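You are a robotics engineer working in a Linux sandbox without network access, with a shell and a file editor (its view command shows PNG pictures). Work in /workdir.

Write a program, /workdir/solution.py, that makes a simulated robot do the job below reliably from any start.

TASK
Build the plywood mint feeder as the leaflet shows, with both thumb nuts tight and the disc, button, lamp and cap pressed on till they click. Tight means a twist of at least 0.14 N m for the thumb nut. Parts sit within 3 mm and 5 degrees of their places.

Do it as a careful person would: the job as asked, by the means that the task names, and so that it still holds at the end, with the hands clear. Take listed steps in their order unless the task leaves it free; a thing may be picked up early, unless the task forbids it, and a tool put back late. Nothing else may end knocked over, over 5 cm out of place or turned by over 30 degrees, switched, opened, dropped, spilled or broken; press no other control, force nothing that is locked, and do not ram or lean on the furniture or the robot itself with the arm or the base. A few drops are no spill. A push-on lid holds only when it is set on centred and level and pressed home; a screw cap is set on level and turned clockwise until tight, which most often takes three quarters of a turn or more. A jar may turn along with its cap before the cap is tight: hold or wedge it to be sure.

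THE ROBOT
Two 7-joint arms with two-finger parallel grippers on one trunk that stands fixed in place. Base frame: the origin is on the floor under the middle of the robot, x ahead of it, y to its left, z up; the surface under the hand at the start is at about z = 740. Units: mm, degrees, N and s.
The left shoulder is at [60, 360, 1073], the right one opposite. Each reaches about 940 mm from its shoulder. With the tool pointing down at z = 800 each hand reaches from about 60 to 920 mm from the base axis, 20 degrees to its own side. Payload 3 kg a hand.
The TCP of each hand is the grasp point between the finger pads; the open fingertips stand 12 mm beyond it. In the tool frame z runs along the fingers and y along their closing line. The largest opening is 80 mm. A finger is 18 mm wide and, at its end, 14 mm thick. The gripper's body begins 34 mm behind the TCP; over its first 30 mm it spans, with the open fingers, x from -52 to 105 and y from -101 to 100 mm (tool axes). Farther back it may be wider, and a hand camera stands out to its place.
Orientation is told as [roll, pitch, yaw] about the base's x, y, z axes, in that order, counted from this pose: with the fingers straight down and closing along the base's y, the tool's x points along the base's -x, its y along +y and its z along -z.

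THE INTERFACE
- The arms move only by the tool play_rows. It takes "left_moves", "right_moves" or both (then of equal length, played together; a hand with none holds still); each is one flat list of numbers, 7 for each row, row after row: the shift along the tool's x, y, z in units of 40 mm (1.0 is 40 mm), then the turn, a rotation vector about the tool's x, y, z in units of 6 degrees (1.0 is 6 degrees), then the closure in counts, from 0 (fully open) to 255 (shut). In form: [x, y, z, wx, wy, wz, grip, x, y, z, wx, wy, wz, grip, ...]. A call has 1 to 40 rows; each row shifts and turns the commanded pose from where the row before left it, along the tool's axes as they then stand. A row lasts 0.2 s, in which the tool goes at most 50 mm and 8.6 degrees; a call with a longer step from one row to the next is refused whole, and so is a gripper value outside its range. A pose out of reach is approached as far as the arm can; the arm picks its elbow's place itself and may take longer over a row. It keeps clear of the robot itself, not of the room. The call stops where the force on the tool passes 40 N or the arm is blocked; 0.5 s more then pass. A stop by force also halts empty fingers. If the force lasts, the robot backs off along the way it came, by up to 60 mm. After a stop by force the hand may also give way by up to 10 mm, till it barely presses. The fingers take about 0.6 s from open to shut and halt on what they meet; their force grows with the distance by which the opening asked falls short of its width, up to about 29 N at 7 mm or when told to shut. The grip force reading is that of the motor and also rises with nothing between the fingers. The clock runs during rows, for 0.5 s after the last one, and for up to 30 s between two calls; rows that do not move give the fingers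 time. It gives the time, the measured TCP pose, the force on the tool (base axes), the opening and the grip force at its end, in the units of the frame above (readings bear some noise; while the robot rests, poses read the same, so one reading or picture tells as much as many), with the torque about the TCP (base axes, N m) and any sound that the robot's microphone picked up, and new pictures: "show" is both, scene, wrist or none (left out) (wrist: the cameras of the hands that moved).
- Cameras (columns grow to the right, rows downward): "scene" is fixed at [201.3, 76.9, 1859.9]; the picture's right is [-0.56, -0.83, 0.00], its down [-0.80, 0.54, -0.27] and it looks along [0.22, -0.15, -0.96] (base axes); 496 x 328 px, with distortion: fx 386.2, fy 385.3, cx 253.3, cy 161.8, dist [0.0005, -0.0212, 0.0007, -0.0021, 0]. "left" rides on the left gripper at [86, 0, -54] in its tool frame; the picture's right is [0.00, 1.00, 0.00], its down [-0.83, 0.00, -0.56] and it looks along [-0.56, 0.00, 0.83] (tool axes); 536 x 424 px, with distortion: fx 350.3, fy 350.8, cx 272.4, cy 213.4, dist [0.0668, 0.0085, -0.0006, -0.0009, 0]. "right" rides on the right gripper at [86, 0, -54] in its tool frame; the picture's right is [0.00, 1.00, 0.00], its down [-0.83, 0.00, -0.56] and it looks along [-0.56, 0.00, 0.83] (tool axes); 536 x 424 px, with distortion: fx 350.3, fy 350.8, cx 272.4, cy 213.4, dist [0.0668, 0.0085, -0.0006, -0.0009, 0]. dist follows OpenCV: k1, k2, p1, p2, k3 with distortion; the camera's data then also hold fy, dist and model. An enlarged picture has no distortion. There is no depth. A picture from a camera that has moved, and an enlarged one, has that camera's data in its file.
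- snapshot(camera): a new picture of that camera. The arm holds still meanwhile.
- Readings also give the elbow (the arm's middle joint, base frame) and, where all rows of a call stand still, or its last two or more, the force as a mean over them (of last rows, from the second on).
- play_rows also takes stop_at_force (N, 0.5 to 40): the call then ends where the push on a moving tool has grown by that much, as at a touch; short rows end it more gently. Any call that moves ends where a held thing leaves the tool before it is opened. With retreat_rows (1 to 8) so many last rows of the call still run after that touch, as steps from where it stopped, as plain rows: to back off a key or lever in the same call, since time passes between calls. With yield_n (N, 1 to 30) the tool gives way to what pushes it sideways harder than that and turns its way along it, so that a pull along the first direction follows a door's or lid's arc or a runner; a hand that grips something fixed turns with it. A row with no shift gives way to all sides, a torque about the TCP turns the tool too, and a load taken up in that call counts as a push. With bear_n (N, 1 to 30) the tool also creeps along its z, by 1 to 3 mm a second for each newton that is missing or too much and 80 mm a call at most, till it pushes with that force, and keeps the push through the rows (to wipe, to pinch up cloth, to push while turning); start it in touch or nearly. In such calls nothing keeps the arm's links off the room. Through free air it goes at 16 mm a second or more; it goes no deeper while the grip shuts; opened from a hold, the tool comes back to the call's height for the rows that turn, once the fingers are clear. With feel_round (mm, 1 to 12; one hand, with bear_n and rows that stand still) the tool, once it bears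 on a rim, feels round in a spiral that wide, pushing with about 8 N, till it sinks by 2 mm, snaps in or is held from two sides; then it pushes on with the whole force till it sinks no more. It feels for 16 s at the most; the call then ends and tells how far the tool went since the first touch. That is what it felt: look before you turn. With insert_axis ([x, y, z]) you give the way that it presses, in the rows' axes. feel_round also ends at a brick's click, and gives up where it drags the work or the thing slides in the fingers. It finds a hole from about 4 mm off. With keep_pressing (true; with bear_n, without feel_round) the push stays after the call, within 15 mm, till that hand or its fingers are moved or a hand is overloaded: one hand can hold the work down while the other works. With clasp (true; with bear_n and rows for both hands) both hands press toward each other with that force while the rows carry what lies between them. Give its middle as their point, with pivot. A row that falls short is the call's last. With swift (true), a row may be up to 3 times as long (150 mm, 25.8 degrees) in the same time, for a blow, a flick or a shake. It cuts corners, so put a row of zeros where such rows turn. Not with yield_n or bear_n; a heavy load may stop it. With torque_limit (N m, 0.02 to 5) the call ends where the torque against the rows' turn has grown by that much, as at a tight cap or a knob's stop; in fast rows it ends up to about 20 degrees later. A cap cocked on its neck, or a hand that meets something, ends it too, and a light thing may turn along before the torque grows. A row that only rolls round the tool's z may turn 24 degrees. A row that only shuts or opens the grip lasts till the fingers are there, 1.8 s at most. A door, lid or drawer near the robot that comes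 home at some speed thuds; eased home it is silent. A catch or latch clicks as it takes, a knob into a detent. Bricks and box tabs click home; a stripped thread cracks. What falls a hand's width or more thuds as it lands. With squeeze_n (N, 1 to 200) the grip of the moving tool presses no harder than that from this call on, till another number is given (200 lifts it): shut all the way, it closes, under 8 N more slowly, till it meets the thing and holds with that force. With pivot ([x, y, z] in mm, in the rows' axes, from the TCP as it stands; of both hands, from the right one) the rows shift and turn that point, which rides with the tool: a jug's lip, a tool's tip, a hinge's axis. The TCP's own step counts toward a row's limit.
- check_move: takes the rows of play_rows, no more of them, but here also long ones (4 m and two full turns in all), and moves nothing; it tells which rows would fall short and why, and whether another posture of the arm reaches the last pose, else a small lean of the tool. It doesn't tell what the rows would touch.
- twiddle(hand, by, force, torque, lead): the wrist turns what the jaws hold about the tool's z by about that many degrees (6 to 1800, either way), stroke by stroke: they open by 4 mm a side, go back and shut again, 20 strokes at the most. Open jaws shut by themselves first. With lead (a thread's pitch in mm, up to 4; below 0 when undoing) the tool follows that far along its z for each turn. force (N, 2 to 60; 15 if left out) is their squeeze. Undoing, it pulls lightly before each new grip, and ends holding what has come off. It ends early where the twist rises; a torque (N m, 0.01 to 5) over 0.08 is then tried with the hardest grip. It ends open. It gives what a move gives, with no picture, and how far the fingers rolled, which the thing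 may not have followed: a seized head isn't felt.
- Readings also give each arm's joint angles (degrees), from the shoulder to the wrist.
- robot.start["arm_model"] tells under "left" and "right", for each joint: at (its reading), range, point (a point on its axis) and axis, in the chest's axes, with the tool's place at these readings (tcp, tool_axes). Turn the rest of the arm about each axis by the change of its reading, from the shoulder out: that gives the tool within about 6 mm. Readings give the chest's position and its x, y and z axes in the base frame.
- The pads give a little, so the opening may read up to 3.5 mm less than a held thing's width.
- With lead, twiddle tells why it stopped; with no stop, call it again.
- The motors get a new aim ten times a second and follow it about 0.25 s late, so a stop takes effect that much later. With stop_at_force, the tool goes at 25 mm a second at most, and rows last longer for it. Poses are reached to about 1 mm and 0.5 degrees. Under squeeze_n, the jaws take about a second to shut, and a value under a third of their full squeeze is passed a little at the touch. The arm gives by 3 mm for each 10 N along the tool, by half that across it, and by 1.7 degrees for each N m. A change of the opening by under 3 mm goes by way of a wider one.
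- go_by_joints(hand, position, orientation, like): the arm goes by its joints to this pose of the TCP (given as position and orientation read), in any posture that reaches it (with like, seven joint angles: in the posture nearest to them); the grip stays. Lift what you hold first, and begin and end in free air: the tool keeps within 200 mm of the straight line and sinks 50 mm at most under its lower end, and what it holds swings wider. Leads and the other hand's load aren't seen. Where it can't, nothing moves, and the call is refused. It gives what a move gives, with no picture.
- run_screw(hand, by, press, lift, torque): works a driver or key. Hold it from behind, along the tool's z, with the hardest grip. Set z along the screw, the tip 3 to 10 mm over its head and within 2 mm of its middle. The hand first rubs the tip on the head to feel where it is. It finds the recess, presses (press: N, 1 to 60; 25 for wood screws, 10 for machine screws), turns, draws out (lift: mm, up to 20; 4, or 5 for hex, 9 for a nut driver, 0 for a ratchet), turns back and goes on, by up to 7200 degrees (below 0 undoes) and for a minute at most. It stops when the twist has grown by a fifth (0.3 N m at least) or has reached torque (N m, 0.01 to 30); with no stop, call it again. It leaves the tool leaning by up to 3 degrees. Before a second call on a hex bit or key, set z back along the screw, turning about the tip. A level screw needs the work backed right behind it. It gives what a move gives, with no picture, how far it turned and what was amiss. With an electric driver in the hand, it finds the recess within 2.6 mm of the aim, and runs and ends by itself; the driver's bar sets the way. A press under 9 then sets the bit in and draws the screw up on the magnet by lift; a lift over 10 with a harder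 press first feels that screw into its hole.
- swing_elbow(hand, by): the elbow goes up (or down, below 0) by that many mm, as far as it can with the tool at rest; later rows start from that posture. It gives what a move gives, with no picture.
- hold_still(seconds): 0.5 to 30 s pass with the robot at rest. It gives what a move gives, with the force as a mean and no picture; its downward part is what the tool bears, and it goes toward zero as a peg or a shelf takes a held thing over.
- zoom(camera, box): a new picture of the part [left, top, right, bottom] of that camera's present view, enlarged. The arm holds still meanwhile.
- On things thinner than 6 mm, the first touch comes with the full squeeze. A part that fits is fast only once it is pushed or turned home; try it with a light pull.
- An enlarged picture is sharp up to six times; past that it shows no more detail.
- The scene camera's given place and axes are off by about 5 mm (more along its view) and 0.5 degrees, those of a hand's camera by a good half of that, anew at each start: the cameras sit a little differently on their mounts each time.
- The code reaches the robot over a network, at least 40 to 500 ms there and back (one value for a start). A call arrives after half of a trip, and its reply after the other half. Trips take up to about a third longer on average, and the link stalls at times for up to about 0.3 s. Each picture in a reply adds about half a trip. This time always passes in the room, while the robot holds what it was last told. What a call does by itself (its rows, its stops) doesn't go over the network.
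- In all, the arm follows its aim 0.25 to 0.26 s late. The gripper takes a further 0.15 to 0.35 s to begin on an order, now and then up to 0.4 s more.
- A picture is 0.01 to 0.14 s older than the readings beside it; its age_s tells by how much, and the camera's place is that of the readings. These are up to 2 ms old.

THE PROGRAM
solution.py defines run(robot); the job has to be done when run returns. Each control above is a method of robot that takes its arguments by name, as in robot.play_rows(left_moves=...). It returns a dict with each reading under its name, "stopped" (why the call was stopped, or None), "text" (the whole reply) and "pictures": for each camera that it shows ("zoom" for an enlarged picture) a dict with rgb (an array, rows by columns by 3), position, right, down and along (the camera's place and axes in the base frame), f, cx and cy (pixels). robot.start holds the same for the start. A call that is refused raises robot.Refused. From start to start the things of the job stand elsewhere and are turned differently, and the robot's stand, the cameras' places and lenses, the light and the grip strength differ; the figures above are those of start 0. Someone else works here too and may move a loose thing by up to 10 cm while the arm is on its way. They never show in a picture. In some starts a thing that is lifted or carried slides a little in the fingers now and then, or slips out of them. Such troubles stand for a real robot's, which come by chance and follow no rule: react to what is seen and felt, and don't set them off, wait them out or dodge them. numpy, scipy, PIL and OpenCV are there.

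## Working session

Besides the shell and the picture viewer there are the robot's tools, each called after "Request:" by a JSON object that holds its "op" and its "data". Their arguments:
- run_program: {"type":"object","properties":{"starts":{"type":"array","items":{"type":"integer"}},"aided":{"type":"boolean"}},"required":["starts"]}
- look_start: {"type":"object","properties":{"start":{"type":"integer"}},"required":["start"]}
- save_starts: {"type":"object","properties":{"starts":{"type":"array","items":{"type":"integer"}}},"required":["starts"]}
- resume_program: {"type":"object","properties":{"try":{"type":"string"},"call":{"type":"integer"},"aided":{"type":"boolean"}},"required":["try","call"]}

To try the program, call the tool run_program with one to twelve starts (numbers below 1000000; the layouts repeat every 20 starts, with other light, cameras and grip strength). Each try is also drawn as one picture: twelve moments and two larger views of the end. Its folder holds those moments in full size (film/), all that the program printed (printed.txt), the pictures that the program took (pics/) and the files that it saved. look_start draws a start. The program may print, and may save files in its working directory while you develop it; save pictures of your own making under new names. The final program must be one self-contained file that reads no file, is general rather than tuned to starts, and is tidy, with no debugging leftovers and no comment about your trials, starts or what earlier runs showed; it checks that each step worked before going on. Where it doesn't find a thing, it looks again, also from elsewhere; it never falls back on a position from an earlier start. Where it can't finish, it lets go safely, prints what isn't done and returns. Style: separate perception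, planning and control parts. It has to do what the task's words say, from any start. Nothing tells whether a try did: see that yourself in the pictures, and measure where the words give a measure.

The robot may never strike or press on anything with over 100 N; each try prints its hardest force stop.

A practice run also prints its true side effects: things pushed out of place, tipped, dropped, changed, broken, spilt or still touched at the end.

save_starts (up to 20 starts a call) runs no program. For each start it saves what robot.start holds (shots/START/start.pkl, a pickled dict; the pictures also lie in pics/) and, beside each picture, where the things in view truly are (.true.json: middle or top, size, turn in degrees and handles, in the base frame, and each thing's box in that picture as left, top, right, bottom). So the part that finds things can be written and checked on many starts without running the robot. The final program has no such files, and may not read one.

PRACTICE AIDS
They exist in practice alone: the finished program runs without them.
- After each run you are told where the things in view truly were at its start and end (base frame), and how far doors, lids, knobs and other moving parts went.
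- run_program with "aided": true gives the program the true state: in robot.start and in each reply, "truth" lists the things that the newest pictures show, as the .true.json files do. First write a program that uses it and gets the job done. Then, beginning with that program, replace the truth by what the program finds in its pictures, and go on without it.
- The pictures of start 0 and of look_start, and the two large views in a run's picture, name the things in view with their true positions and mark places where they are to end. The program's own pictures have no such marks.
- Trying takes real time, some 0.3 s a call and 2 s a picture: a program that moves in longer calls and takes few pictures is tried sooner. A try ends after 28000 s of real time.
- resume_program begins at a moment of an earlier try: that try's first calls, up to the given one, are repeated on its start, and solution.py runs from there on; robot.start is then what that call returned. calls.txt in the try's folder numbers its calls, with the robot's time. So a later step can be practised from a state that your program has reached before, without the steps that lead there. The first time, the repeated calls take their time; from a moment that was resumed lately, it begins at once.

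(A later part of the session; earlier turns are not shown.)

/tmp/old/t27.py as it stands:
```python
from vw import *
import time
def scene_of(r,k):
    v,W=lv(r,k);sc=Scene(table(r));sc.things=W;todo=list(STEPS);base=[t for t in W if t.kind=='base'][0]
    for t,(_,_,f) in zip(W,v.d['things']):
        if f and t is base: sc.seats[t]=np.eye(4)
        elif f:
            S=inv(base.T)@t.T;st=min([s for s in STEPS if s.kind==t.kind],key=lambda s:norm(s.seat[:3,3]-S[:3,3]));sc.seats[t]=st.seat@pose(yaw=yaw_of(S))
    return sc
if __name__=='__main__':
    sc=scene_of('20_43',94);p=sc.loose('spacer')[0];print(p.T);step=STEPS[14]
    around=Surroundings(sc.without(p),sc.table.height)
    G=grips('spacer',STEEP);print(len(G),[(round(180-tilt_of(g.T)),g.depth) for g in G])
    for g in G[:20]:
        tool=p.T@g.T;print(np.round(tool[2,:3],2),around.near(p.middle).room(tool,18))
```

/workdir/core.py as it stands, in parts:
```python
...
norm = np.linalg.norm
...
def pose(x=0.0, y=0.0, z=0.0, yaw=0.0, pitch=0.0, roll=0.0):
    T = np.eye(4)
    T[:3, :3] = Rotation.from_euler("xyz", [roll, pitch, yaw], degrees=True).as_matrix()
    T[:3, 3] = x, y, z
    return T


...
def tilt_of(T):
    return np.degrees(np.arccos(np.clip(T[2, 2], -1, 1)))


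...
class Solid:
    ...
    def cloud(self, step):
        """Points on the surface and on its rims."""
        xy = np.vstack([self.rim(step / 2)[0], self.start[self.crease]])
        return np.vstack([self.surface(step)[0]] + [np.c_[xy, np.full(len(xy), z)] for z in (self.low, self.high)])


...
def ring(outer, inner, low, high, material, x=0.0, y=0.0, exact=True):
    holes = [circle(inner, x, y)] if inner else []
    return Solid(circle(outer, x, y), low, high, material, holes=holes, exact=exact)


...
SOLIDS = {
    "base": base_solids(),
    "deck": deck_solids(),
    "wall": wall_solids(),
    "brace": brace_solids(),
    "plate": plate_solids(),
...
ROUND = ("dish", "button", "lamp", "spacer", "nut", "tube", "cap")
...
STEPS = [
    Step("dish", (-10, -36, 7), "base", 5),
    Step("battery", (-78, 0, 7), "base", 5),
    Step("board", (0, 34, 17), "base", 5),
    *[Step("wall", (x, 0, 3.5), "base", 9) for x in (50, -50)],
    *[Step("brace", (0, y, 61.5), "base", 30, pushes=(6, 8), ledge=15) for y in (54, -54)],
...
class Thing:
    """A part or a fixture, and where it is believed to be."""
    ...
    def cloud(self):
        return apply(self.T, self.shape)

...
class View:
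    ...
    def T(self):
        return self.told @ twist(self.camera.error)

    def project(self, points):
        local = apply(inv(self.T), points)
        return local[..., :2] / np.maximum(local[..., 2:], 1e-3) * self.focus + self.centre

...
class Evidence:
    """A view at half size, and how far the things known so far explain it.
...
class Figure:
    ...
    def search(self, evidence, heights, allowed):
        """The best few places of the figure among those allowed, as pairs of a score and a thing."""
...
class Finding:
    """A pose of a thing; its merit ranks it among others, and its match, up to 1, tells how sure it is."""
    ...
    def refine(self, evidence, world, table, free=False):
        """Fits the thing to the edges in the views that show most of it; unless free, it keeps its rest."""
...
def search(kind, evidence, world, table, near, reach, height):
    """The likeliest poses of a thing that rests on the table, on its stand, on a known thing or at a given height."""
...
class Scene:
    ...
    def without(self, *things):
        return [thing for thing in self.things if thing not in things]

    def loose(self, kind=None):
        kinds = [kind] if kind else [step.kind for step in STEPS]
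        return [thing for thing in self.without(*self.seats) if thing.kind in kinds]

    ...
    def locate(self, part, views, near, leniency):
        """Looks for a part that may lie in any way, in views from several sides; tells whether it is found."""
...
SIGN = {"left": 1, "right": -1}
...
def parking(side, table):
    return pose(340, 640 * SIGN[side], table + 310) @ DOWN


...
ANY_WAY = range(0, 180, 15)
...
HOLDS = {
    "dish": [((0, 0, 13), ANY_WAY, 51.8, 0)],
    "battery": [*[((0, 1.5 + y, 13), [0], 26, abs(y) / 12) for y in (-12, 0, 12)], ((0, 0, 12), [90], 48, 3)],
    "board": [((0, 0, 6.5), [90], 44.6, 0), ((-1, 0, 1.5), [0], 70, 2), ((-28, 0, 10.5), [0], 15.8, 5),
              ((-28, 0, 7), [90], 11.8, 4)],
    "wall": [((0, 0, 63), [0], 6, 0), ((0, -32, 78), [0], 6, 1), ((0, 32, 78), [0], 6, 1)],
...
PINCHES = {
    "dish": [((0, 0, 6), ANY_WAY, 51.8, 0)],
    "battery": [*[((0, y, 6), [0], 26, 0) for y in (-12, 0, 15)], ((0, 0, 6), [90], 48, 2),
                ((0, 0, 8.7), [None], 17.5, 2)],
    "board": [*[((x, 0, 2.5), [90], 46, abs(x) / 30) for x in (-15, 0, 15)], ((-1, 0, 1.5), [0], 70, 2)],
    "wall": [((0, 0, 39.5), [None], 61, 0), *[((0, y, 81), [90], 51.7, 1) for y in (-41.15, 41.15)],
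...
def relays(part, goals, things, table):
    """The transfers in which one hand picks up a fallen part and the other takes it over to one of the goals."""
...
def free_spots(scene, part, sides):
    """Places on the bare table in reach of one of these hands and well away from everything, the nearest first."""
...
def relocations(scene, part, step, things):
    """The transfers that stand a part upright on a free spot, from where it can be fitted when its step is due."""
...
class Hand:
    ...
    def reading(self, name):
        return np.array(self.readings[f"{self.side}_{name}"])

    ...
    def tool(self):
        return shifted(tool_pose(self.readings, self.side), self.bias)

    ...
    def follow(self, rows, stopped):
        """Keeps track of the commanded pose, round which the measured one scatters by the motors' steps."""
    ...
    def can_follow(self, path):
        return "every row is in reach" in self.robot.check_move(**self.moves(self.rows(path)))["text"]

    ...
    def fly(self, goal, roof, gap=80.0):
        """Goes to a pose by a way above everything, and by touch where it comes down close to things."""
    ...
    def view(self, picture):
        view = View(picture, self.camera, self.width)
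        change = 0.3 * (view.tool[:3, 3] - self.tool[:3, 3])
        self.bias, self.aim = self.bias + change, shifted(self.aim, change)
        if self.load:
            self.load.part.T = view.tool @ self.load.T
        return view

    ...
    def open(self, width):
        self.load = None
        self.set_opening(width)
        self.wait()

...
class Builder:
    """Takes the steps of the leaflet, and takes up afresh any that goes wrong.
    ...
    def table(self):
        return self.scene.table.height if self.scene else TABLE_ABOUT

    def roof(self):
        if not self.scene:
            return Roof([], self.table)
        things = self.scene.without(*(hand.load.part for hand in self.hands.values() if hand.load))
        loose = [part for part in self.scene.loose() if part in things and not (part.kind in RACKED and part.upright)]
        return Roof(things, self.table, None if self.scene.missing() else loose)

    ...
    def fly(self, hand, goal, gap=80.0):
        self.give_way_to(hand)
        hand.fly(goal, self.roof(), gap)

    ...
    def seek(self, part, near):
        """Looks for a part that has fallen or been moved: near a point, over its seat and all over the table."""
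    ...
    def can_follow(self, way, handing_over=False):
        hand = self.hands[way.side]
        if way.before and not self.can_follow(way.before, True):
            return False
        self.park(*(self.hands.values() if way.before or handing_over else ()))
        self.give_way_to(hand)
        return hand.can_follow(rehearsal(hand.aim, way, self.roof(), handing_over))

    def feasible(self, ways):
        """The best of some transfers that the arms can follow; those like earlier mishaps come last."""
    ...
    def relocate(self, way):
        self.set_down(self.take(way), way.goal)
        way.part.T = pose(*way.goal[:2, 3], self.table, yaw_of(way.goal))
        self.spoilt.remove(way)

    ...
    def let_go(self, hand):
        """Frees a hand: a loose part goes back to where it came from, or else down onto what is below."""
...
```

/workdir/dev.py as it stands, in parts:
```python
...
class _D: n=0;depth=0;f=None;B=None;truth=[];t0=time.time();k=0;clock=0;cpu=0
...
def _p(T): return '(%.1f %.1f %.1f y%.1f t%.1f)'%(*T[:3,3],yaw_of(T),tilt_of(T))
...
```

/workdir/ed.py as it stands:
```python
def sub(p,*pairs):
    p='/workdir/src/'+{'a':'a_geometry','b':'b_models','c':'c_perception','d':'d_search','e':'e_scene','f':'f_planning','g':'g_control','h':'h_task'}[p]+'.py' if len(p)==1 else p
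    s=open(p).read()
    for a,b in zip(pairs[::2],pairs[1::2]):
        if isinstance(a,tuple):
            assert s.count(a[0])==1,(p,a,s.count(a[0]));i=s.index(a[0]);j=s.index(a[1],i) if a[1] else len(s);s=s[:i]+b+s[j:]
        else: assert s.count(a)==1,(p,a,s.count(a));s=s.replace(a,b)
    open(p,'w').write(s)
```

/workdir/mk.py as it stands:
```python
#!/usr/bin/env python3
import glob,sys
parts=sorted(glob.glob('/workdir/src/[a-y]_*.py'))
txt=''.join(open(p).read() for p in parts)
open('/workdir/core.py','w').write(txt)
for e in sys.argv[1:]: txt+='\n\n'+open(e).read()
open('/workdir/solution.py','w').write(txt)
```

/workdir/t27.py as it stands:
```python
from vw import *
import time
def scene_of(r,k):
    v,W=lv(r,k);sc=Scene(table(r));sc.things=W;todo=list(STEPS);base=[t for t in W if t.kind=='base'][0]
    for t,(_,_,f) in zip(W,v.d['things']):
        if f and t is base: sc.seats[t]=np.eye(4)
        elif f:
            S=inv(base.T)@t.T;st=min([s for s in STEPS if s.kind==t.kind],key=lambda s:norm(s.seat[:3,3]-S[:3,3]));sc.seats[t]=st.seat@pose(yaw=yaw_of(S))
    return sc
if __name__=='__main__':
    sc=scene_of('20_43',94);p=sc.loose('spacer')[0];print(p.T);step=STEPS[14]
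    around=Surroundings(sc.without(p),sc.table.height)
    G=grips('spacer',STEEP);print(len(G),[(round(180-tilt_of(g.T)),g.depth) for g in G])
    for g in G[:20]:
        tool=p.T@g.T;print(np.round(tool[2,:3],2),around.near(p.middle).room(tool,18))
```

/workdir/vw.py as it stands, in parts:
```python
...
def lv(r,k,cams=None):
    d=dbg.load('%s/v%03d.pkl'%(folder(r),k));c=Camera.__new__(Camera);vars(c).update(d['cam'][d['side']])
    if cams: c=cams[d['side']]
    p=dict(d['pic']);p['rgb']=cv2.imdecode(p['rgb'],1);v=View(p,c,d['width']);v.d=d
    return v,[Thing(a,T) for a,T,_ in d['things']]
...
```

```bash
cd /workdir && grep -n "locate(nut\|find_fallen(nut\|find(nut" runs/036_start167/log.txt | cut -c1-220 | tail -8; python3 - <<'EOF'
from vw import *
ims=[]
for k,P in ((101,None),(104,None),(105,None),(107,None)):
    v,W=lv('36_167',k);N=[t for t in W if t.kind=='nut'];t=min(N,key=lambda t:norm(t.middle-v.tool[:3,3]))
    c=v.project(t.middle).astype(int);h=int(22*v.focus[0]/norm(t.middle-v.T[:3,3]));h=min(h,200)
    im=np.uint8(np.clip(v.raw,0,255))[...,::-1];x,y=np.clip(c,h,v.size-h);ims.append(cv2.resize(im[y-h:y+h,x-h:x+h],(400,400),interpolation=cv2.INTER_CUBIC))
cv2.imwrite('v/a.png',np.hstack(ims))
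EOF
```

```text
598:      = find(nut, [1], [28], Table, [ 438.59 -351.44  760.  ], 300) -> Finding nut(446.4 -387.0 740.0 y92.7 t0.0) match 0.84 cpu0.1
605:          = find(nut, [3], [28], Table, [ 446.44 -387.04  747.  ], 60) -> Finding nut(446.5 -387.0 740.0 y56.2 t0.0) match 0.78 cpu0.4
606:        = find_fallen(nut, [3], [28], Table, [ 446.44 -387.04  747.  ], 60, []) -> Finding nut(446.5 -387.0 740.0 y56.2 t0.0) match 0.78 edges 0.78 cpu1.7
607:      = locate(nut(419.7 -459.1 740.0 y61.2 t0.0), [3], [ 446.44 -387.04  747.  ], 0.00) -> True (446.5 -387.0 740.0 y56.2 t0.0)  cpu2.0
632:      = find(nut, [1], [28], Table, [ 449.58 -317.68  760.  ], 300) -> Finding nut(441.8 -396.9 740.0 y-111.4 t0.0) match 0.93 cpu0.2
639:          = find(nut, [3], [28], Table, [ 441.81 -396.85  747.  ], 60) -> Finding nut(441.4 -397.1 754.0 y-43.3 t180.0) match 0.80 cpu0.5
640:        = find_fallen(nut, [3], [28], Table, [ 441.81 -396.85  747.  ], 60, []) -> Finding nut(441.5 -397.2 736.0 y-114.0 t0.9) match 0.74 edges 0.75 cpu1.9
641:      = locate(nut(446.4 -386.5 740.0 y56.8 t0.0), [3], [ 441.81 -396.85  747.  ], 0.00) -> True (441.5 -397.2 736.0 y-114.0 t0.9)  cpu2.2
```

View /workdir/v/a.png

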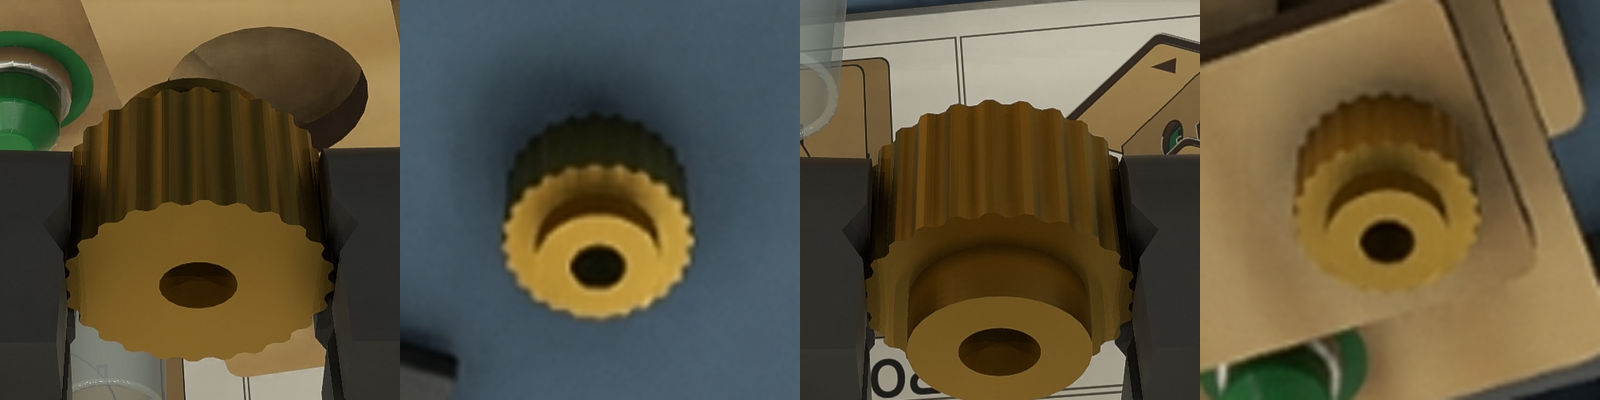

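```bash
cd /workdir && cat > t77.py <<'EOF'
from t27 import *
import re
def triples(kind,pat):
  for f in sorted(glob.glob(pat)):
    r=os.path.dirname(f);L=open(f).read().split('\n')
    for i in [i for i,l in enumerate(L) if '= locate('+kind in l and 'True' in l.split('->')[1][:7]]:
        m=[re.search(r'sight_feeder\(view(\d+)',l) for l in L[max(0,i-6):i]];m=[x for x in m if x]
        if not m or '[3], [' not in L[i]: continue
        k=int(m[-1].group(1));res=np.array(re.search(r'-> \w+ \((\S+ \S+ \S+)',L[i]).group(1).split(),float)
        near=np.array(re.search(r'\[3\], \[([^]]*)\]',L[i]).group(1).split(),float)
        was=np.array(re.search(r'locate\(\w+\((\S+ \S+ \S+)',L[i]).group(1).split(),float)
        sc=scene_of(r,k+2);V=[lv(r,k+j)[0] for j in range(3)]
        c=[t for t in sc.loose(kind) if min(norm(t.T[:3,3]-res),norm(t.T[:3,3]-was))<8]
        yield r,k,sc,V,(c[0] if c else Thing(kind,np.eye(4))),near,res,L[i].split('->')[1][:45]
if __name__=='__main__':
  ims=[]
  for r,k,sc,V,p,near,res,txt in triples('nut','runs/0[23]*/log.txt'):
    W=sc.without(p);E=[Evidence(v,W,sc.table) for v in V];z=740 if res[2]<756 else res[2];o=''
    for ex in (False,True):
        SOLIDS['nut'][0].exact=ex
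        a=Finding(Thing('nut',pose(*res[:2],z))).refine(E,W,sc.table);b=Finding(Thing('nut',pose(*res[:2],z+14,roll=180))).refine(E,W,sc.table)
        o+=' | up %.2f %.0f flip %.2f %.0f ratio %.2f'%(a.edges,a.gain,b.edges,b.gain,b.merit/b.odds/a.merit)
    print(r[5:],k,txt,o)
    v=V[1];c=v.project(a.thing.middle).astype(int);x,y=np.clip(c,30,v.size-30);ims.append(cv2.resize(np.uint8(np.clip(v.raw,0,255))[y-30:y+30,x-30:x+30,::-1],(160,160),interpolation=cv2.INTER_CUBIC))
  cv2.imwrite('v/a.png',np.hstack(ims))
EOF
python3 t77.py
```

```text
022_start60 191  True (528.2 -187.8 739.9 y157.9 t0.0) belief  | up 0.71 314 flip 0.41 228 ratio 0.29 | up 0.71 314 flip 0.43 232 ratio 0.32
022_start70 179  True (776.1 -233.5 740.0 y-140.8 t0.0)  cpu6  | up 0.82 307 flip 0.50 229 ratio 0.32 | up 0.80 308 flip 0.51 232 ratio 0.35
022_start73 121  True (605.3 -528.4 739.3 y51.5 t0.0)  cpu6.5  | up 0.70 236 flip 0.47 178 ratio 0.38 | up 0.70 235 flip 0.45 177 ratio 0.37
022_start73 130  True (472.8 -437.5 739.3 y94.6 t0.0)  cpu7.0  | up 0.75 247 flip 0.48 177 ratio 0.33 | up 0.75 248 flip 0.47 177 ratio 0.32
025_start48 99  True (525.6 -583.5 740.0 y76.3 t0.0)  cpu6.4  | up 0.76 219 flip 0.42 160 ratio 0.27 | up 0.74 219 flip 0.42 158 ratio 0.28
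025_start48 108  True (410.0 -616.6 740.0 y46.4 t0.0)  cpu6.1  | up 0.47 172 flip 0.73 184 ratio 2.33 | up 0.41 171 flip 0.73 181 ratio 2.84
025_start87 23  True (434.4 -151.1 740.0 y40.5 t0.0)  cpu7.0  | up 0.74 211 flip 0.51 166 ratio 0.43 | up 0.73 211 flip 0.51 170 ratio 0.46
027_start109 108  True (653.3 -160.0 740.0 y-76.2 t0.0)  cpu2.  | up 0.81 326 flip 0.43 251 ratio 0.27 | up 0.79 327 flip 0.42 249 ratio 0.26
027_start109 117  True (455.7 -116.0 740.0 y54.8 t0.0)  cpu2.4  | up 0.80 272 flip 0.42 191 ratio 0.24 | up 0.76 272 flip 0.45 193 ratio 0.29
032_start133 96  True (492.7 -223.4 740.0 y164.0 t0.0)  cpu2.  | up 0.71 315 flip 0.43 235 ratio 0.32 | up 0.69 315 flip 0.36 235 ratio 0.26
035_start200 172  True (565.0 -274.9 769.0 y96.2 t0.0)  cpu2.6  | up 0.77 284 flip 0.50 193 ratio 0.33 | up 0.76 284 flip 0.47 193 ratio 0.30
035_start204 109  True (415.6 -184.6 740.0 y-100.0 t0.0)  cpu2  | up 0.82 245 flip 0.40 180 ratio 0.23 | up 0.80 245 flip 0.43 179 ratio 0.26
035_start204 114  True (408.5 -160.6 749.8 y-179.3 t90.0)  cpu  | up 0.45 95 flip 0.27 77 ratio 0.38 | up 0.45 96 flip 0.10 -100 ratio -0.14
035_start204 119  True (427.2 -519.9 749.8 y-88.6 t90.0)  cpu1  | up 0.29 13 flip 0.25 17 ratio 1.12 | up 0.30 11 flip 0.21 2 ratio 0.11
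036_start161 119  True (610.9 -413.7 749.8 y-170.7 t90.0)  cpu  | up 0.42 81 flip 0.34 56 ratio 0.50 | up 0.40 82 flip 0.34 58 ratio 0.55
036_start161 124  True (666.9 -457.8 749.8 y-79.7 t90.0)  cpu1  | up 0.27 46 flip 0.23 44 ratio 0.79 | up 0.26 39 flip 0.25 43 ratio 1.05
036_start161 131  True (661.4 -459.2 740.0 y-52.9 t0.0)  cpu1.  | up 0.83 287 flip 0.40 208 ratio 0.21 | up 0.80 287 flip 0.41 206 ratio 0.23
036_start167 92  True (446.5 -387.0 740.0 y56.2 t0.0)  cpu2.0  | up 0.78 243 flip 0.45 177 ratio 0.29 | up 0.78 243 flip 0.46 177 ratio 0.30
036_start167 97  True (441.5 -397.2 736.0 y-114.0 t0.9)  cpu2  | up 0.48 170 flip 0.78 188 ratio 2.60 | up 0.47 170 flip 0.79 189 ratio 2.81
```

View /workdir/v/a.png

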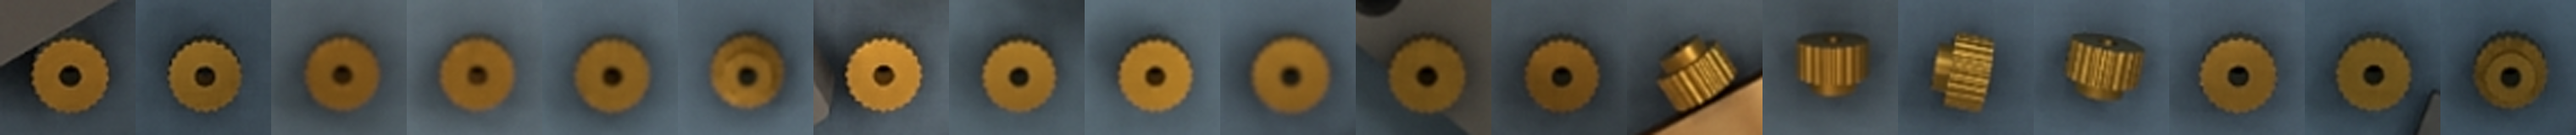

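```bash
cd /workdir && cat > t78.py <<'EOF'
import glob,re
for f in sorted(glob.glob('runs/03[0-6]*/log.txt')+glob.glob('runs/027*/log.txt')):
    L=open(f).read().split('\n');out=[];prev=None
    for l in L:
        if '> screw' in l: out.append('|')
        m=re.search(r'([LR])(\d+) \[ *\S+ +\S+ +([\d.]+) *\] F\[.*?\] M\[ *\S+ +\S+ +([-\d.]+) *\] w(\S+) j7 (-?\d+)',l)
        if not m: continue
        t=re.search(r"torque_limit': ([\d.]+)",l)
        if t and float(t.group(1))>0.1:
            out.append('%s%.0f%s(%d,%.0f)'%('' if m.group(2)=='30' else '+',float(t.group(1))*100,'T' if 'TOUCH' in l else '-',abs(int(m.group(6))-prev),float(m.group(4))*100))
        prev=int(m.group(6))
    if out: print(f[5:8],f[14:17],' '.join(out))
EOF
python3 t78.py
```

```text
027 101 | 22T(29,-2) +18T(1,-10) | 22T(10,2) +18T(1,0)
027 104 | 22T(21,-4) +18T(1,0) | 22T(37,3) +18T(1,4)
027 105 | 22T(26,-7) +18T(1,-4) | 22T(12,-3) +18T(2,-4)
027 109 | 22T(20,1) +18T(0,1) | 22T(21,2) +18T(0,-2)
027 111 | 22T(7,3) +18T(1,3) | 22T(31,-2) +18T(1,-2)
027 112 | 22-(45,10) 18T(4,2) +15T(0,-4) | 22-(44,4) 18T(1,-1) +15T(1,-1)
027 113 | 22-(37,7) 18-(42,6) 16T(8,-1) +15T(1,3) | 22-(41,6) 18T(16,-6) +15T(0,-3)
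027 114 | 22T(21,0) +18T(0,-3) | 22T(12,0) +18T(1,-1)
027 115 | 22T(23,0) +18T(1,-4) | 22T(28,-1) +18T(0,-1)
027 117 | 22T(19,-1) +18T(1,-1) | 22T(21,-1) +18T(1,1)
030 126 | 22T(14,-2) +18T(1,0) | 22T(3,1) +18T(1,0)
030 129 | 22T(10,-4) +18T(0,-3) | 22T(17,-5) +18T(1,-5)
030 132 | 22T(17,1) +18T(1,-5) | 22T(17,2) +18T(1,0)
030 137 | 22T(20,-1) +18T(1,-2) | 22T(26,1) +18T(0,-1)
032 133 | 22T(32,-1) +18T(1,-3) | 22T(5,0) +18T(0,-5)
032 134 | 22T(19,-4) +18T(0,0) | 22T(25,-3) +18T(0,1)
032 135 | 22-(43,0) 18T(19,0) +15T(0,2) | 22-(42,2) 18T(20,3) +15T(1,-2)
032 136 | 22T(18,-3) +18T(2,-4) | 22T(30,2) +18T(1,-1)
032 140 | 22T(31,-4) +18T(1,0) | 22T(20,0) +18T(0,2)
032 141 | 22T(23,-3) +18T(1,-4) | 22T(23,2) +18T(1,-1)
032 142 | 22T(12,-1) +18T(1,-1) | 22T(20,2) +18T(1,-5)
032 143 | 22-(43,13) 18T(3,-6) +15T(1,-2) | 22T(30,-3) +18T(1,-3)
032 145 | 22T(8,-2) +18T(1,4) | 22T(20,-4) +18T(2,-3)
034 144 | 22T(9,-3) +18T(1,0) | 22T(9,-3) +18T(1,4)
034 146 | 22T(20,3) +18T(0,0) | 22T(31,-1) +18T(1,1)
034 147 | 22T(34,1) +18T(1,4) | 22T(15,-3) +18T(1,-2)
034 148 | 22T(11,2) +18T(1,-5) | 22T(26,3) +18T(0,4)
034 149 | 22T(20,-7) +18T(1,1) | 22T(18,2) +18T(1,-2)
034 150 | 22-(41,13) 18T(1,-6) +15T(1,5) | 22T(21,1) +18T(1,3)
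034 151 | 22T(29,-2) +18T(1,2) | 22T(34,3) +18T(0,0)
034 152 | 22T(15,0) +18T(1,-2) | 22T(21,3) +18T(1,-2)
034 153 | 22T(17,3) +18T(1,1) | 22T(21,3) +18T(0,2)
034 154 | 22T(23,6) +18T(1,-9) | 22T(25,0) +18T(2,-5)
034 155 | 22T(30,-4) +18T(1,-1) | 22T(21,-5) +18T(2,-8)
035 200 | 22T(17,-3) +18T(2,-11) | 22T(16,-2) +18T(1,-2)
035 204 | 22T(22,1) +18T(1,-2) | 22T(18,-1) +18T(1,-1)
036 156 | 22T(14,1) +18T(0,3) | 22T(19,3) +18T(1,2)
036 157 | 22T(10,2) +18T(1,-1) | 22-(41,7) 18T(2,-3) +15T(0,6)
036 159 | 22T(20,2) +18T(0,-3) | 22T(12,3) +18T(0,2)
036 160 | 22T(29,-2) +18T(1,-2) | 22T(16,-5) +18T(1,-2)
036 161 | 22T(34,-1) +18T(1,2) | 22T(21,1) +18T(1,0)
036 162 | 22T(19,0) +18T(0,1) | 22T(15,0) +18T(1,0)
036 163 | 22T(20,0) +18T(1,-1) | 22T(18,6) +18T(2,-2)
036 164 | 22T(14,4) +18-(12,7) 18-(40,10) 16-(41,8) | 22-(41,13) 18T(4,-1) +15T(0,4)
036 165 | 22T(13,8) +18T(1,1) | 22T(21,-7) +18T(1,-1)
036 166 | 22-(42,14) 18T(2,2) +15T(0,7) | 22-(42,2) 18T(27,0) +15T(1,1)
036 167 | 22-(44,1) 18T(21,3) +15T(1,-1) |
036 169 | 22T(22,1) +18T(1,-7) | 22T(19,-7) +18T(1,-3)
```

```bash
cd /workdir && python3 - <<'EOF'
from ed import sub
sub('d','''    if kind == "cap" and abs(thing.T[2, 2]) > 0.9:''','''    if kind in ("cap", "nut") and abs(thing.T[2, 2]) > 0.9:''',
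'''        self.merit = self.gain / np.sqrt(covered) * (0.1 + self.edges) ** 2 * self.odds
''','''        sunk = max(0, table.height - thing.cloud[:, 2].min() - 2) if free else 0
        self.merit = self.gain / np.sqrt(covered) * (0.1 + self.edges) ** 2 * self.odds / (1 + sunk)
''')
sub('g','''ROW = np.array([40.0, 40.0, 40.0, 6.0, 6.0, 6.0])
''','''ROW = np.array([40.0, 40.0, 40.0, 6.0, 6.0, 6.0])
# The joint angles of a parked arm with its elbow up.
ELBOW_UP = [-45, -25, 0, 148, 0, 58, -45]
''','''    def rows(self, path):''','''    @property
    def wound(self):
        """Whether the shoulder has wound itself up, which costs the arm some of its reach."""
        return abs(self.reading("joint angles")[2]) > 45

    def rows(self, path):''',
'''    def wait(self, rows=1, **options):''','''    def unwind(self):
        """Brings a parked arm back to the posture with its elbow up."""
        here = {name: self.reading(name).tolist() for name in ("position", "orientation")}
        with contextlib.suppress(self.robot.Refused):
            self.readings.update(self.robot.go_by_joints(hand=self.side, like=ELBOW_UP, **here))
        self.follow([], True)

    def wait(self, rows=1, **options):''')
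sub('h','''    def give_way_to(self, hand):''','''    def unwind(self):
        """Straightens out any arm that has wound itself up; tells whether there was one."""
        wound = [hand for hand in self.hands.values() if hand.wound]
        for hand in wound:
            self.give_way_to(hand)
            hand.fly(parking(hand.side, self.table), self.roof())
            hand.unwind()
        return bool(wound)

    def give_way_to(self, hand):''',
'''            if self.can_follow(way):
                return way''','''            if self.can_follow(way) or self.unwind() and self.can_follow(way):
                return way''')
EOF
python3 mk.py dev.py; cat > t79.py <<'EOF'
from t77 import *
for r,k,sc,V,p,near,res,txt in triples('nut','runs/036_start167/log.txt'):
    print(sc.locate(p,V,near,0.),p.T[:3,3].round(1),tilt_of(p.T))
    if not p.upright:
        t=time.time();W=relocations(sc,p,sc.due,sc.things);print(len(W),time.time()-t)
        for w in W[:4]: print(w.side,w.cost,w.grip.width,w.grip.depth,w.grip.T[:3,3].round(1),w.gap,round(tilt_of(w.grip.T)),w.before and (w.before.side,w.before.grip.width,w.before.grip.depth,w.before.grip.T[:3,3].round(1),round(tilt_of(w.before.grip.T))))
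EOF
python3 t79.py; cat fall.py | head -30; grep -c "check_move.*fall short" runs/03[0246]*/log.txt | grep -v ":0"
```

```text
True [ 446.5 -387.   740. ] 0.0
True [ 441.4 -397.1  754. ] 179.99999914622634
80 5.28336763381958
left 13.917375802027777 19.6 8.5 [ 0.   0.  17.5] 27.6 180 ('right', 12, 10.2, array([ 0. ,  0. , -8.8]), 0)
left 13.917375802027777 19.6 8.5 [ 0.   0.  17.5] 27.6 180 ('right', 12, 10.2, array([ 0. ,  0. , -8.8]), 0)
left 13.917375802027777 19.6 8.5 [ 0.   0.  17.5] 27.6 180 ('right', 12, 10.2, array([ 0. ,  0. , -8.8]), 0)
left 13.917375802027777 19.6 8.5 [ 0.   0.  17.5] 27.6 180 ('right', 12, 10.2, array([ 0. ,  0. , -8.8]), 0)
# ---- practice only: let a part go in the air, late in its carry, to exercise the recovery ----
import random,re
_S=int(re.search(r'start(\d+)',os.getcwd()).group(1)) if re.search(r'start(\d+)',os.getcwd()) else 0
_rnd=random.Random(_S)
_LATE='button lamp disc spacer spacer bridge nut nut tube cap'.split()
_EARLY='dish battery board wall wall brace brace plate servo deck'.split()
_PLAN=_rnd.sample(_EARLY,5)+_rnd.sample(_LATE,3) if _S%2 else _rnd.sample(_LATE,7)
_seat0=Builder.seat
def _seat(b,h,step,turn):
    if step.kind in _PLAN: _PLAN.remove(step.kind);h.doom=_rnd.uniform(.3,.85)
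    return _seat0(b,h,step,turn)
Builder.seat=_seat
_send0=Hand.send
def _send(h,rows,**o):
    if getattr(h,'doom',None) is not None and h.load and not o and rows:
        k=min(int(h.doom*len(rows)),34);h.doom=None
        c=int(np.clip(round(255*(1-(h.load.width+8)/80)),0,255))
        rows=[list(r) for r in rows[:k+4]];rows+=[[0.]*6+[255] for _ in range(k+4-len(rows))]
        for r in rows[k:]: r[6]=c
        rows+=[[0.]*6+[255]]
        _log('FORCED DROP',h.load.part.kind,'row',k)
    return _send0(h,rows,**o)
Hand.send=_send
runs/034_start151/log.txt:2
runs/036_start157/log.txt:88
```

```bash
cd /workdir && cat > x1.py <<'EOF'
# ---- practice only: turn a nut and the cap over, then let the normal code right them ----
SOLIDS['anti']=[ring(19.6,5.7,0,10,'brass'),ring(12,5.7,10,14,'brass')]
HOLDS['anti']=[((0,0,12.6),ANY_WAY,12,0)];PINCHES['anti']=[((0,0,4.5),ANY_WAY,19.6,0)];ROUND+=('anti',)
def _build(b):
    sc=b.scene
    def over(p,kind,h):
        real=p.kind;p.kind,p.solids,p.T=kind,SOLIDS[kind],p.T@pose(z=h,roll=180)
        for spot in [s for side in SIGN for s in free_spots(sc,p,[side])[:2]]:
            ways=relays(p,[pose(*spot,y) for y in range(0,360,30)],sc.without(p),sc.table.height)
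            if ways: break
        try: b.relocate(b.feasible(ways))
        finally: p.kind,p.solids=real,SOLIDS[real]
        b.seek(p,p.middle);print(real,'after turning over',_p(p.T))
        step=next(s for s in STEPS if s.kind==real)
        for _ in range(3):
            try:
                if not p.upright: b.relocate(b.feasible(relocations(sc,p,step,sc.things)));b.seek(p,p.middle)
            except Setback as e:
                print('setback',e)
                for hand in b.hands.values(): b.let_go(hand)
        print(real,'after righting',_p(p.T))
    def free(kind): return max(sc.loose(kind),key=lambda p:min(norm(o.cloud-p.middle,axis=1).min() for o in sc.without(p)))
    for job in ((free('nut'),'anti',14),(free('cap'),'cap',11.9))[:2-_S%2]:
        try: over(*job)
        except Exception as e:
            print('failed',repr(e));traceback.print_exc(file=_D.f)
            for hand in b.hands.values(): b.let_go(hand)
        for hand in b.hands.values():
            b.give_way_to(hand);hand.fly(parking(hand.side,b.table),b.roof());j=hand.reading('joint angles');hand.unwind();print(hand.side,j,'->',hand.reading('joint angles'),hand.tool[:3,3])
    h=b.hands['left'];M=[]
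    for _ in range(8): h.wait(3);M.append(h.reading('moment')[2])
    print('Mz',np.array(M),list(h.readings))
import re
_S=int(re.search(r'start(\d+)',os.getcwd()).group(1)) if re.search(r'start(\d+)',os.getcwd()) else 0
Builder.build=_build
EOF
python3 mk.py dev.py x1.py
```

```text
(no output)
```

Request:
{"op": "run_program", "data": {"starts": [167,156,163,162]}}

```text
start 167: the program ran to its end; ended at 122 s after 41 calls; force stops 0; side effects: none; picture: runs/037_start167/film.png
truly, at the start (base frame, mm): feeder base middle [431.0, -12.0, 751.0], turned -88.0 degrees; side wall middle [320.0, 225.0, 790.0], turned -90.0 degrees; cross brace middle [288.0, 355.0, 758.0], turned -90.0 degrees; side wall middle [320.0, 175.0, 790.0], turned -90.0 degrees; cross brace middle [332.0, 355.0, 758.0], turned -90.0 degrees; servo plate middle [410.0, 355.0, 759.0], turned -90.0 degrees; controller board middle [532.0, 316.0, 746.0], turned -180.0 degrees; block battery middle [481.0, 419.0, 749.0], turned 127.0 degrees; catch dish middle [589.0, -11.0, 750.0], turned -97.0 degrees; hopper bridge middle [282.0, 10.0, 759.0], turned 0.0 degrees; feeder deck middle [335.0, -240.0, 785.0], turned -90.0 degrees; servo middle [231.0, -166.0, 766.0], turned -112.0 degrees; spacer middle [611.0, -171.0, 752.0], turned 73.0 degrees; spacer middle [601.0, -300.0, 752.0], turned -128.0 degrees; hopper tube middle [586.0, -102.0, 782.0], turned -137.0 degrees; start button middle [549.0, -165.0, 756.0], turned 107.0 degrees
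truly, at the end (base frame, mm): feeder base middle [431.0, -12.0, 751.0], turned -88.0 degrees; side wall middle [320.0, 225.0, 790.0], turned -90.0 degrees; cross brace middle [288.0, 355.0, 758.0], turned -90.0 degrees; side wall middle [320.0, 175.0, 790.0], turned -90.0 degrees; cross brace middle [332.0, 355.0, 758.0], turned -90.0 degrees; servo plate middle [410.0, 355.0, 759.0], turned -90.0 degrees; controller board middle [532.0, 316.0, 746.0], turned -180.0 degrees; block battery middle [481.0, 419.0, 749.0], turned 127.0 degrees; catch dish middle [589.0, -11.0, 750.0], turned -97.0 degrees; hopper bridge middle [282.0, 10.0, 759.0], turned 0.0 degrees; feeder deck middle [335.0, -240.0, 785.0], turned -90.0 degrees; servo middle [231.0, -166.0, 766.0], turned -112.0 degrees; spacer middle [601.0, -300.0, 752.0], turned -128.0 degrees; hopper tube middle [586.0, -102.0, 782.0], turned -137.0 degrees; start button middle [549.0, -165.0, 756.0], turned 107.0 degrees; thumb nut middle [434.0, -151.0, 747.0], turned -18.0 degrees
failed AttributeError("'NoneType' object has no attribute 'side'")
left [-40.3 -25.3  -4.4 147.7  -2.1  57.6 -43.3] -> [-42.6 -25.3  -2.3 147.7  -1.   57.6 -44.2] [ 340.48  639.3  1050.21]
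right [-27.5 -26.5 -16.7 147.7  -8.7  58.  -37.9] -> [-43.3 -25.4  -1.6 147.9  -0.7  57.4 -44.3] [ 340.11 -639.94 1050.33]
Mz [ 0.    0.01 -0.01 -0.03  0.02 -0.03  0.01 -0.01] ['stopped', 'text', 'clock', 'left_position', 'left_orientation', 'left_contact_force', 'left_moment', 'left_width', 'left_gripper_force', 'left_joint angles', 'left_elbow', 'right_position', 'right_orientation', 'right_contact_force', 'right_moment', 'right_width', 'right_gripper_force', 'right_joint angles', 'right_elbow', 'chest position', 'chest axes', 'pictures', 'arm_model', 'left_mean force', 'right_mean force', "left joints allow a turn about the tool's z of", "right joints allow a turn about the tool's z of", 'right hand out of reach, approached as far as the arm can']
The feeder is built.
calls 41 clock 122 real 185 cpu 45

start 156: the program ran to its end; ended at 307 s after 114 calls; force stops 0; side effects: none; picture: runs/037_start156/film.png
truly, at the start (base frame, mm): feeder base middle [506.0, -103.0, 751.0], turned 84.0 degrees; side wall middle [420.0, 125.0, 790.0], turned -90.0 degrees; cross brace middle [388.0, 255.0, 758.0], turned -90.0 degrees; side wall middle [420.0, 75.0, 790.0], turned -90.0 degrees; cross brace middle [432.0, 255.0, 758.0], turned -90.0 degrees; servo plate middle [510.0, 255.0, 759.0], turned -90.0 degrees; controller board middle [667.0, 229.0, 746.0], turned 122.0 degrees; block battery middle [546.0, 374.0, 749.0], turned 95.0 degrees; catch dish middle [672.0, -37.0, 750.0], turned 66.0 degrees; hopper bridge middle [382.0, -90.0, 759.0], turned 0.0 degrees; feeder deck middle [435.0, -340.0, 785.0], turned -90.0 degrees; servo middle [380.0, -203.0, 766.0], turned 104.0 degrees; spacer middle [679.0, -257.0, 752.0], turned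 135.0 degrees; spacer middle [656.0, -367.0, 752.0], turned -91.0 degrees; hopper tube middle [665.0, -130.0, 782.0], turned -132.0 degrees; start button middle [682.0, -219.0, 756.0], turned 55.0 degrees
truly, at the end (base frame, mm): feeder base middle [506.0, -103.0, 751.0], turned 84.0 degrees; side wall middle [420.0, 125.0, 790.0], turned -90.0 degrees; cross brace middle [388.0, 255.0, 758.0], turned -90.0 degrees; side wall middle [420.0, 75.0, 790.0], turned -90.0 degrees; cross brace middle [432.0, 255.0, 758.0], turned -90.0 degrees; servo plate middle [510.0, 255.0, 759.0], turned -90.0 degrees; controller board middle [667.0, 229.0, 746.0], turned 122.0 degrees; block battery middle [546.0, 374.0, 749.0], turned 95.0 degrees; catch dish middle [672.0, -37.0, 750.0], turned 66.0 degrees; hopper bridge middle [382.0, -90.0, 759.0], turned 0.0 degrees; feeder deck middle [435.0, -340.0, 785.0], turned -90.0 degrees; servo middle [380.0, -203.0, 766.0], turned 104.0 degrees; spacer middle [679.0, -257.0, 752.0], turned 135.0 degrees; spacer middle [656.0, -367.0, 752.0], turned -91.0 degrees; hopper tube middle [665.0, -130.0, 782.0], turned -132.0 degrees; start button middle [682.0, -219.0, 756.0], turned 55.0 degrees
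failed AttributeError("'NoneType' object has no attribute 'side'")
left [-41.9 -25.4  -3.  147.9  -1.6  57.5 -44. ] -> [-41.9 -25.4  -3.  147.9  -1.6  57.5 -44. ] [ 339.44  639.84 1049.74]
right [-37.4 -25.6  -7.4 148.   -3.5  57.3 -41.9] -> [-42.3 -25.4  -2.7 148.1  -1.1  57.2 -43.9] [ 340.12 -639.54 1049.53]
cap after turning over (690.6 378.8 751.9 y-44.1 t180.0)
cap after righting (690.7 -549.7 740.0 y113.5 t0.0)
left [-154.1   56.7  119.1  143.8  -48.    78.2   -6.1] -> [-43.3 -25.1  -1.7 147.8  -0.6  57.4 -44.7] [ 340.3   640.   1048.81]
right [ -3.3 -32.6 -39.2 146.8 -23.   61.5 -26.4] -> [-43.3 -25.4  -1.7 147.8  -1.   57.4 -44.5] [ 339.61 -640.26 1050.67]
Mz [-0.02 -0.02  0.    0.02  0.02 -0.03  0.01  0.01] ['stopped', 'text', 'clock', 'left_position', 'left_orientation', 'left_contact_force', 'left_moment', 'left_width', 'left_gripper_force', 'left_joint angles', 'left_elbow', 'right_position', 'right_orientation', 'right_contact_force', 'right_moment', 'right_width', 'right_gripper_force', 'right_joint angles', 'right_elbow', 'chest position', 'chest axes', 'pictures', 'arm_model', 'left_mean force', 'right_mean force', "left joints allow a turn about the tool's z of", "right joints allow a turn about the tool's z of", 'stopped in row 9 (left hand)', 'stopped in row 9 (right hand)']
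The feeder is built.
calls 114 clock 307 real 346 cpu 69

start 163: the program ran to its end; ended at 112 s after 38 calls; force stops 0; side effects: none; picture: runs/037_start163/film.png
truly, at the start (base frame, mm): feeder base middle [511.0, -73.0, 751.0], turned -92.0 degrees; side wall middle [420.0, 125.0, 790.0], turned -90.0 degrees; cross brace middle [388.0, 255.0, 758.0], turned -90.0 degrees; side wall middle [420.0, 75.0, 790.0], turned -90.0 degrees; cross brace middle [432.0, 255.0, 758.0], turned -90.0 degrees; servo plate middle [510.0, 255.0, 759.0], turned -90.0 degrees; controller board middle [556.0, 119.0, 756.0], turned 89.0 degrees; block battery middle [600.0, 333.0, 749.0], turned 80.0 degrees; catch dish middle [678.0, 222.0, 750.0], turned 107.0 degrees; hopper bridge middle [382.0, -90.0, 759.0], turned 0.0 degrees; feeder deck middle [435.0, -340.0, 785.0], turned -90.0 degrees; servo middle [731.0, -332.0, 766.0], turned -139.0 degrees; spacer middle [353.0, -480.0, 752.0], turned 124.0 degrees; spacer middle [654.0, -213.0, 752.0], turned -46.0 degrees; hopper tube middle [662.0, -69.0, 782.0], turned -141.0 degrees; start button middle [540.0, -512.0, 756.0], turned 126.0 degrees
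truly, at the end (base frame, mm): feeder base middle [511.0, -73.0, 751.0], turned -92.0 degrees; side wall middle [420.0, 125.0, 790.0], turned -90.0 degrees; cross brace middle [388.0, 255.0, 758.0], turned -90.0 degrees; side wall middle [420.0, 75.0, 790.0], turned -90.0 degrees; cross brace middle [432.0, 255.0, 758.0], turned -90.0 degrees; servo plate middle [510.0, 255.0, 759.0], turned -90.0 degrees; controller board middle [556.0, 119.0, 756.0], turned 89.0 degrees; block battery middle [600.0, 333.0, 749.0], turned 80.0 degrees; catch dish middle [678.0, 222.0, 750.0], turned 107.0 degrees; hopper bridge middle [382.0, -90.0, 759.0], turned 0.0 degrees; feeder deck middle [435.0, -340.0, 785.0], turned -90.0 degrees; servo middle [731.0, -332.0, 766.0], turned -139.0 degrees; spacer middle [353.0, -480.0, 752.0], turned 124.0 degrees; spacer middle [654.0, -213.0, 752.0], turned -46.0 degrees; hopper tube middle [662.0, -69.0, 782.0], turned -141.0 degrees; start button middle [540.0, -512.0, 756.0], turned 126.0 degrees
failed AttributeError("'NoneType' object has no attribute 'side'")
left [-44.1 -25.3  -0.9 147.9  -0.4  57.2 -44.9] -> [-44.1 -25.4  -0.9 148.   -0.4  57.2 -44.9] [ 339.69  640.06 1049.86]
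right [-33.2 -26.1 -11.4 148.   -5.8  57.6 -40.6] -> [-42.7 -25.6  -2.3 148.1  -1.   57.4 -44.5] [ 340.59 -639.62 1050.73]
Mz [ 0.03  0.    0.05 -0.01  0.    0.01 -0.03 -0.02] ['stopped', 'text', 'clock', 'left_position', 'left_orientation', 'left_contact_force', 'left_moment', 'left_width', 'left_gripper_force', 'left_joint angles', 'left_elbow', 'right_position', 'right_orientation', 'right_contact_force', 'right_moment', 'right_width', 'right_gripper_force', 'right_joint angles', 'right_elbow', 'chest position', 'chest axes', 'pictures', 'arm_model', 'left_mean force', 'right_mean force', "left joints allow a turn about the tool's z of", "right joints allow a turn about the tool's z of"]
The feeder is built.
calls 38 clock 112 real 184 cpu 46

start 162: the program ran to its end; ended at 313 s after 113 calls; force stops 0; side effects: none; picture: runs/037_start162/film.png
truly, at the start (base frame, mm): feeder base middle [631.0, -45.0, 751.0], turned -91.0 degrees; side wall middle [520.0, 175.0, 790.0], turned -90.0 degrees; cross brace middle [488.0, 305.0, 758.0], turned -90.0 degrees; side wall middle [520.0, 125.0, 790.0], turned -90.0 degrees; cross brace middle [532.0, 305.0, 758.0], turned -90.0 degrees; servo plate middle [610.0, 305.0, 759.0], turned -90.0 degrees; controller board middle [819.0, 275.0, 746.0], turned -138.0 degrees; block battery middle [686.0, 246.0, 749.0], turned -64.0 degrees; catch dish middle [774.0, -48.0, 750.0], turned -115.0 degrees; hopper bridge middle [482.0, -40.0, 759.0], turned 0.0 degrees; feeder deck middle [535.0, -290.0, 785.0], turned -90.0 degrees; servo middle [653.0, -521.0, 766.0], turned -5.0 degrees; spacer middle [631.0, -462.0, 752.0], turned 94.0 degrees; spacer middle [763.0, -474.0, 752.0],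 turned 122.0 degrees; hopper tube middle [841.0, -261.0, 782.0], turned 178.0 degrees; start button middle [801.0, -321.0, 756.0], turned -179.0 degrees
truly, at the end (base frame, mm): feeder base middle [631.0, -45.0, 751.0], turned -91.0 degrees; side wall middle [520.0, 175.0, 790.0], turned -90.0 degrees; cross brace middle [488.0, 305.0, 758.0], turned -90.0 degrees; side wall middle [520.0, 125.0, 790.0], turned -90.0 degrees; cross brace middle [532.0, 305.0, 758.0], turned -90.0 degrees; servo plate middle [610.0, 305.0, 759.0], turned -90.0 degrees; controller board middle [819.0, 275.0, 746.0], turned -138.0 degrees; block battery middle [686.0, 246.0, 749.0], turned -64.0 degrees; catch dish middle [774.0, -48.0, 750.0], turned -115.0 degrees; hopper bridge middle [482.0, -40.0, 759.0], turned 0.0 degrees; feeder deck middle [535.0, -290.0, 785.0], turned -90.0 degrees; servo middle [653.0, -521.0, 766.0], turned -5.0 degrees; spacer middle [631.0, -462.0, 752.0], turned 94.0 degrees; spacer middle [763.0, -474.0, 752.0], turned 122.0 degrees; hopper tube middle [841.0, -261.0, 782.0], turned 178.0 degrees; start button middle [801.0, -321.0, 756.0], turned -179.0 degrees
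failed AttributeError("'NoneType' object has no attribute 'side'")
left [-47.2 -25.    2.  147.6   1.   57.5 -46. ] -> [-47.2 -25.    2.1 147.6   0.9  57.5 -46. ] [ 340.65  641.06 1049.95]
right [-36.2 -26.   -8.4 148.   -4.6  57.3 -41.2] -> [-42.8 -25.6  -2.1 148.   -1.2  57.3 -44. ] [ 339.89 -639.81 1050.7 ]
cap after turning over (598.2 470.2 753.7 y55.8 t178.6)
cap after righting (480.3 -520.2 740.0 y85.4 t0.0)
left [-156.    54.3  120.1  144.2  -46.2   76.4   -7.4] -> [-43.5 -25.3  -1.4 148.   -0.8  57.3 -44.4] [ 339.7   639.34 1048.83]
right [-32.4 -25.9 -12.2 147.6  -6.   57.9 -39.9] -> [-43.4 -25.3  -1.7 147.7  -0.6  57.6 -44.3] [ 339.41 -640.66 1050.19]
Mz [ 0.01 -0.06 -0.02  0.    0.01  0.   -0.01 -0.01] ['stopped', 'text', 'clock', 'left_position', 'left_orientation', 'left_contact_force', 'left_moment', 'left_width', 'left_gripper_force', 'left_joint angles', 'left_elbow', 'right_position', 'right_orientation', 'right_contact_force', 'right_moment', 'right_width', 'right_gripper_force', 'right_joint angles', 'right_elbow', 'chest position', 'chest axes', 'pictures', 'arm_model', 'left_mean force', 'right_mean force', "left joints allow a turn about the tool's z of", "right joints allow a turn about the tool's z of", 'stopped in row 9 (left hand)', 'stopped in row 11 (right hand)']
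The feeder is built.
calls 113 clock 313 real 341 cpu 67
```

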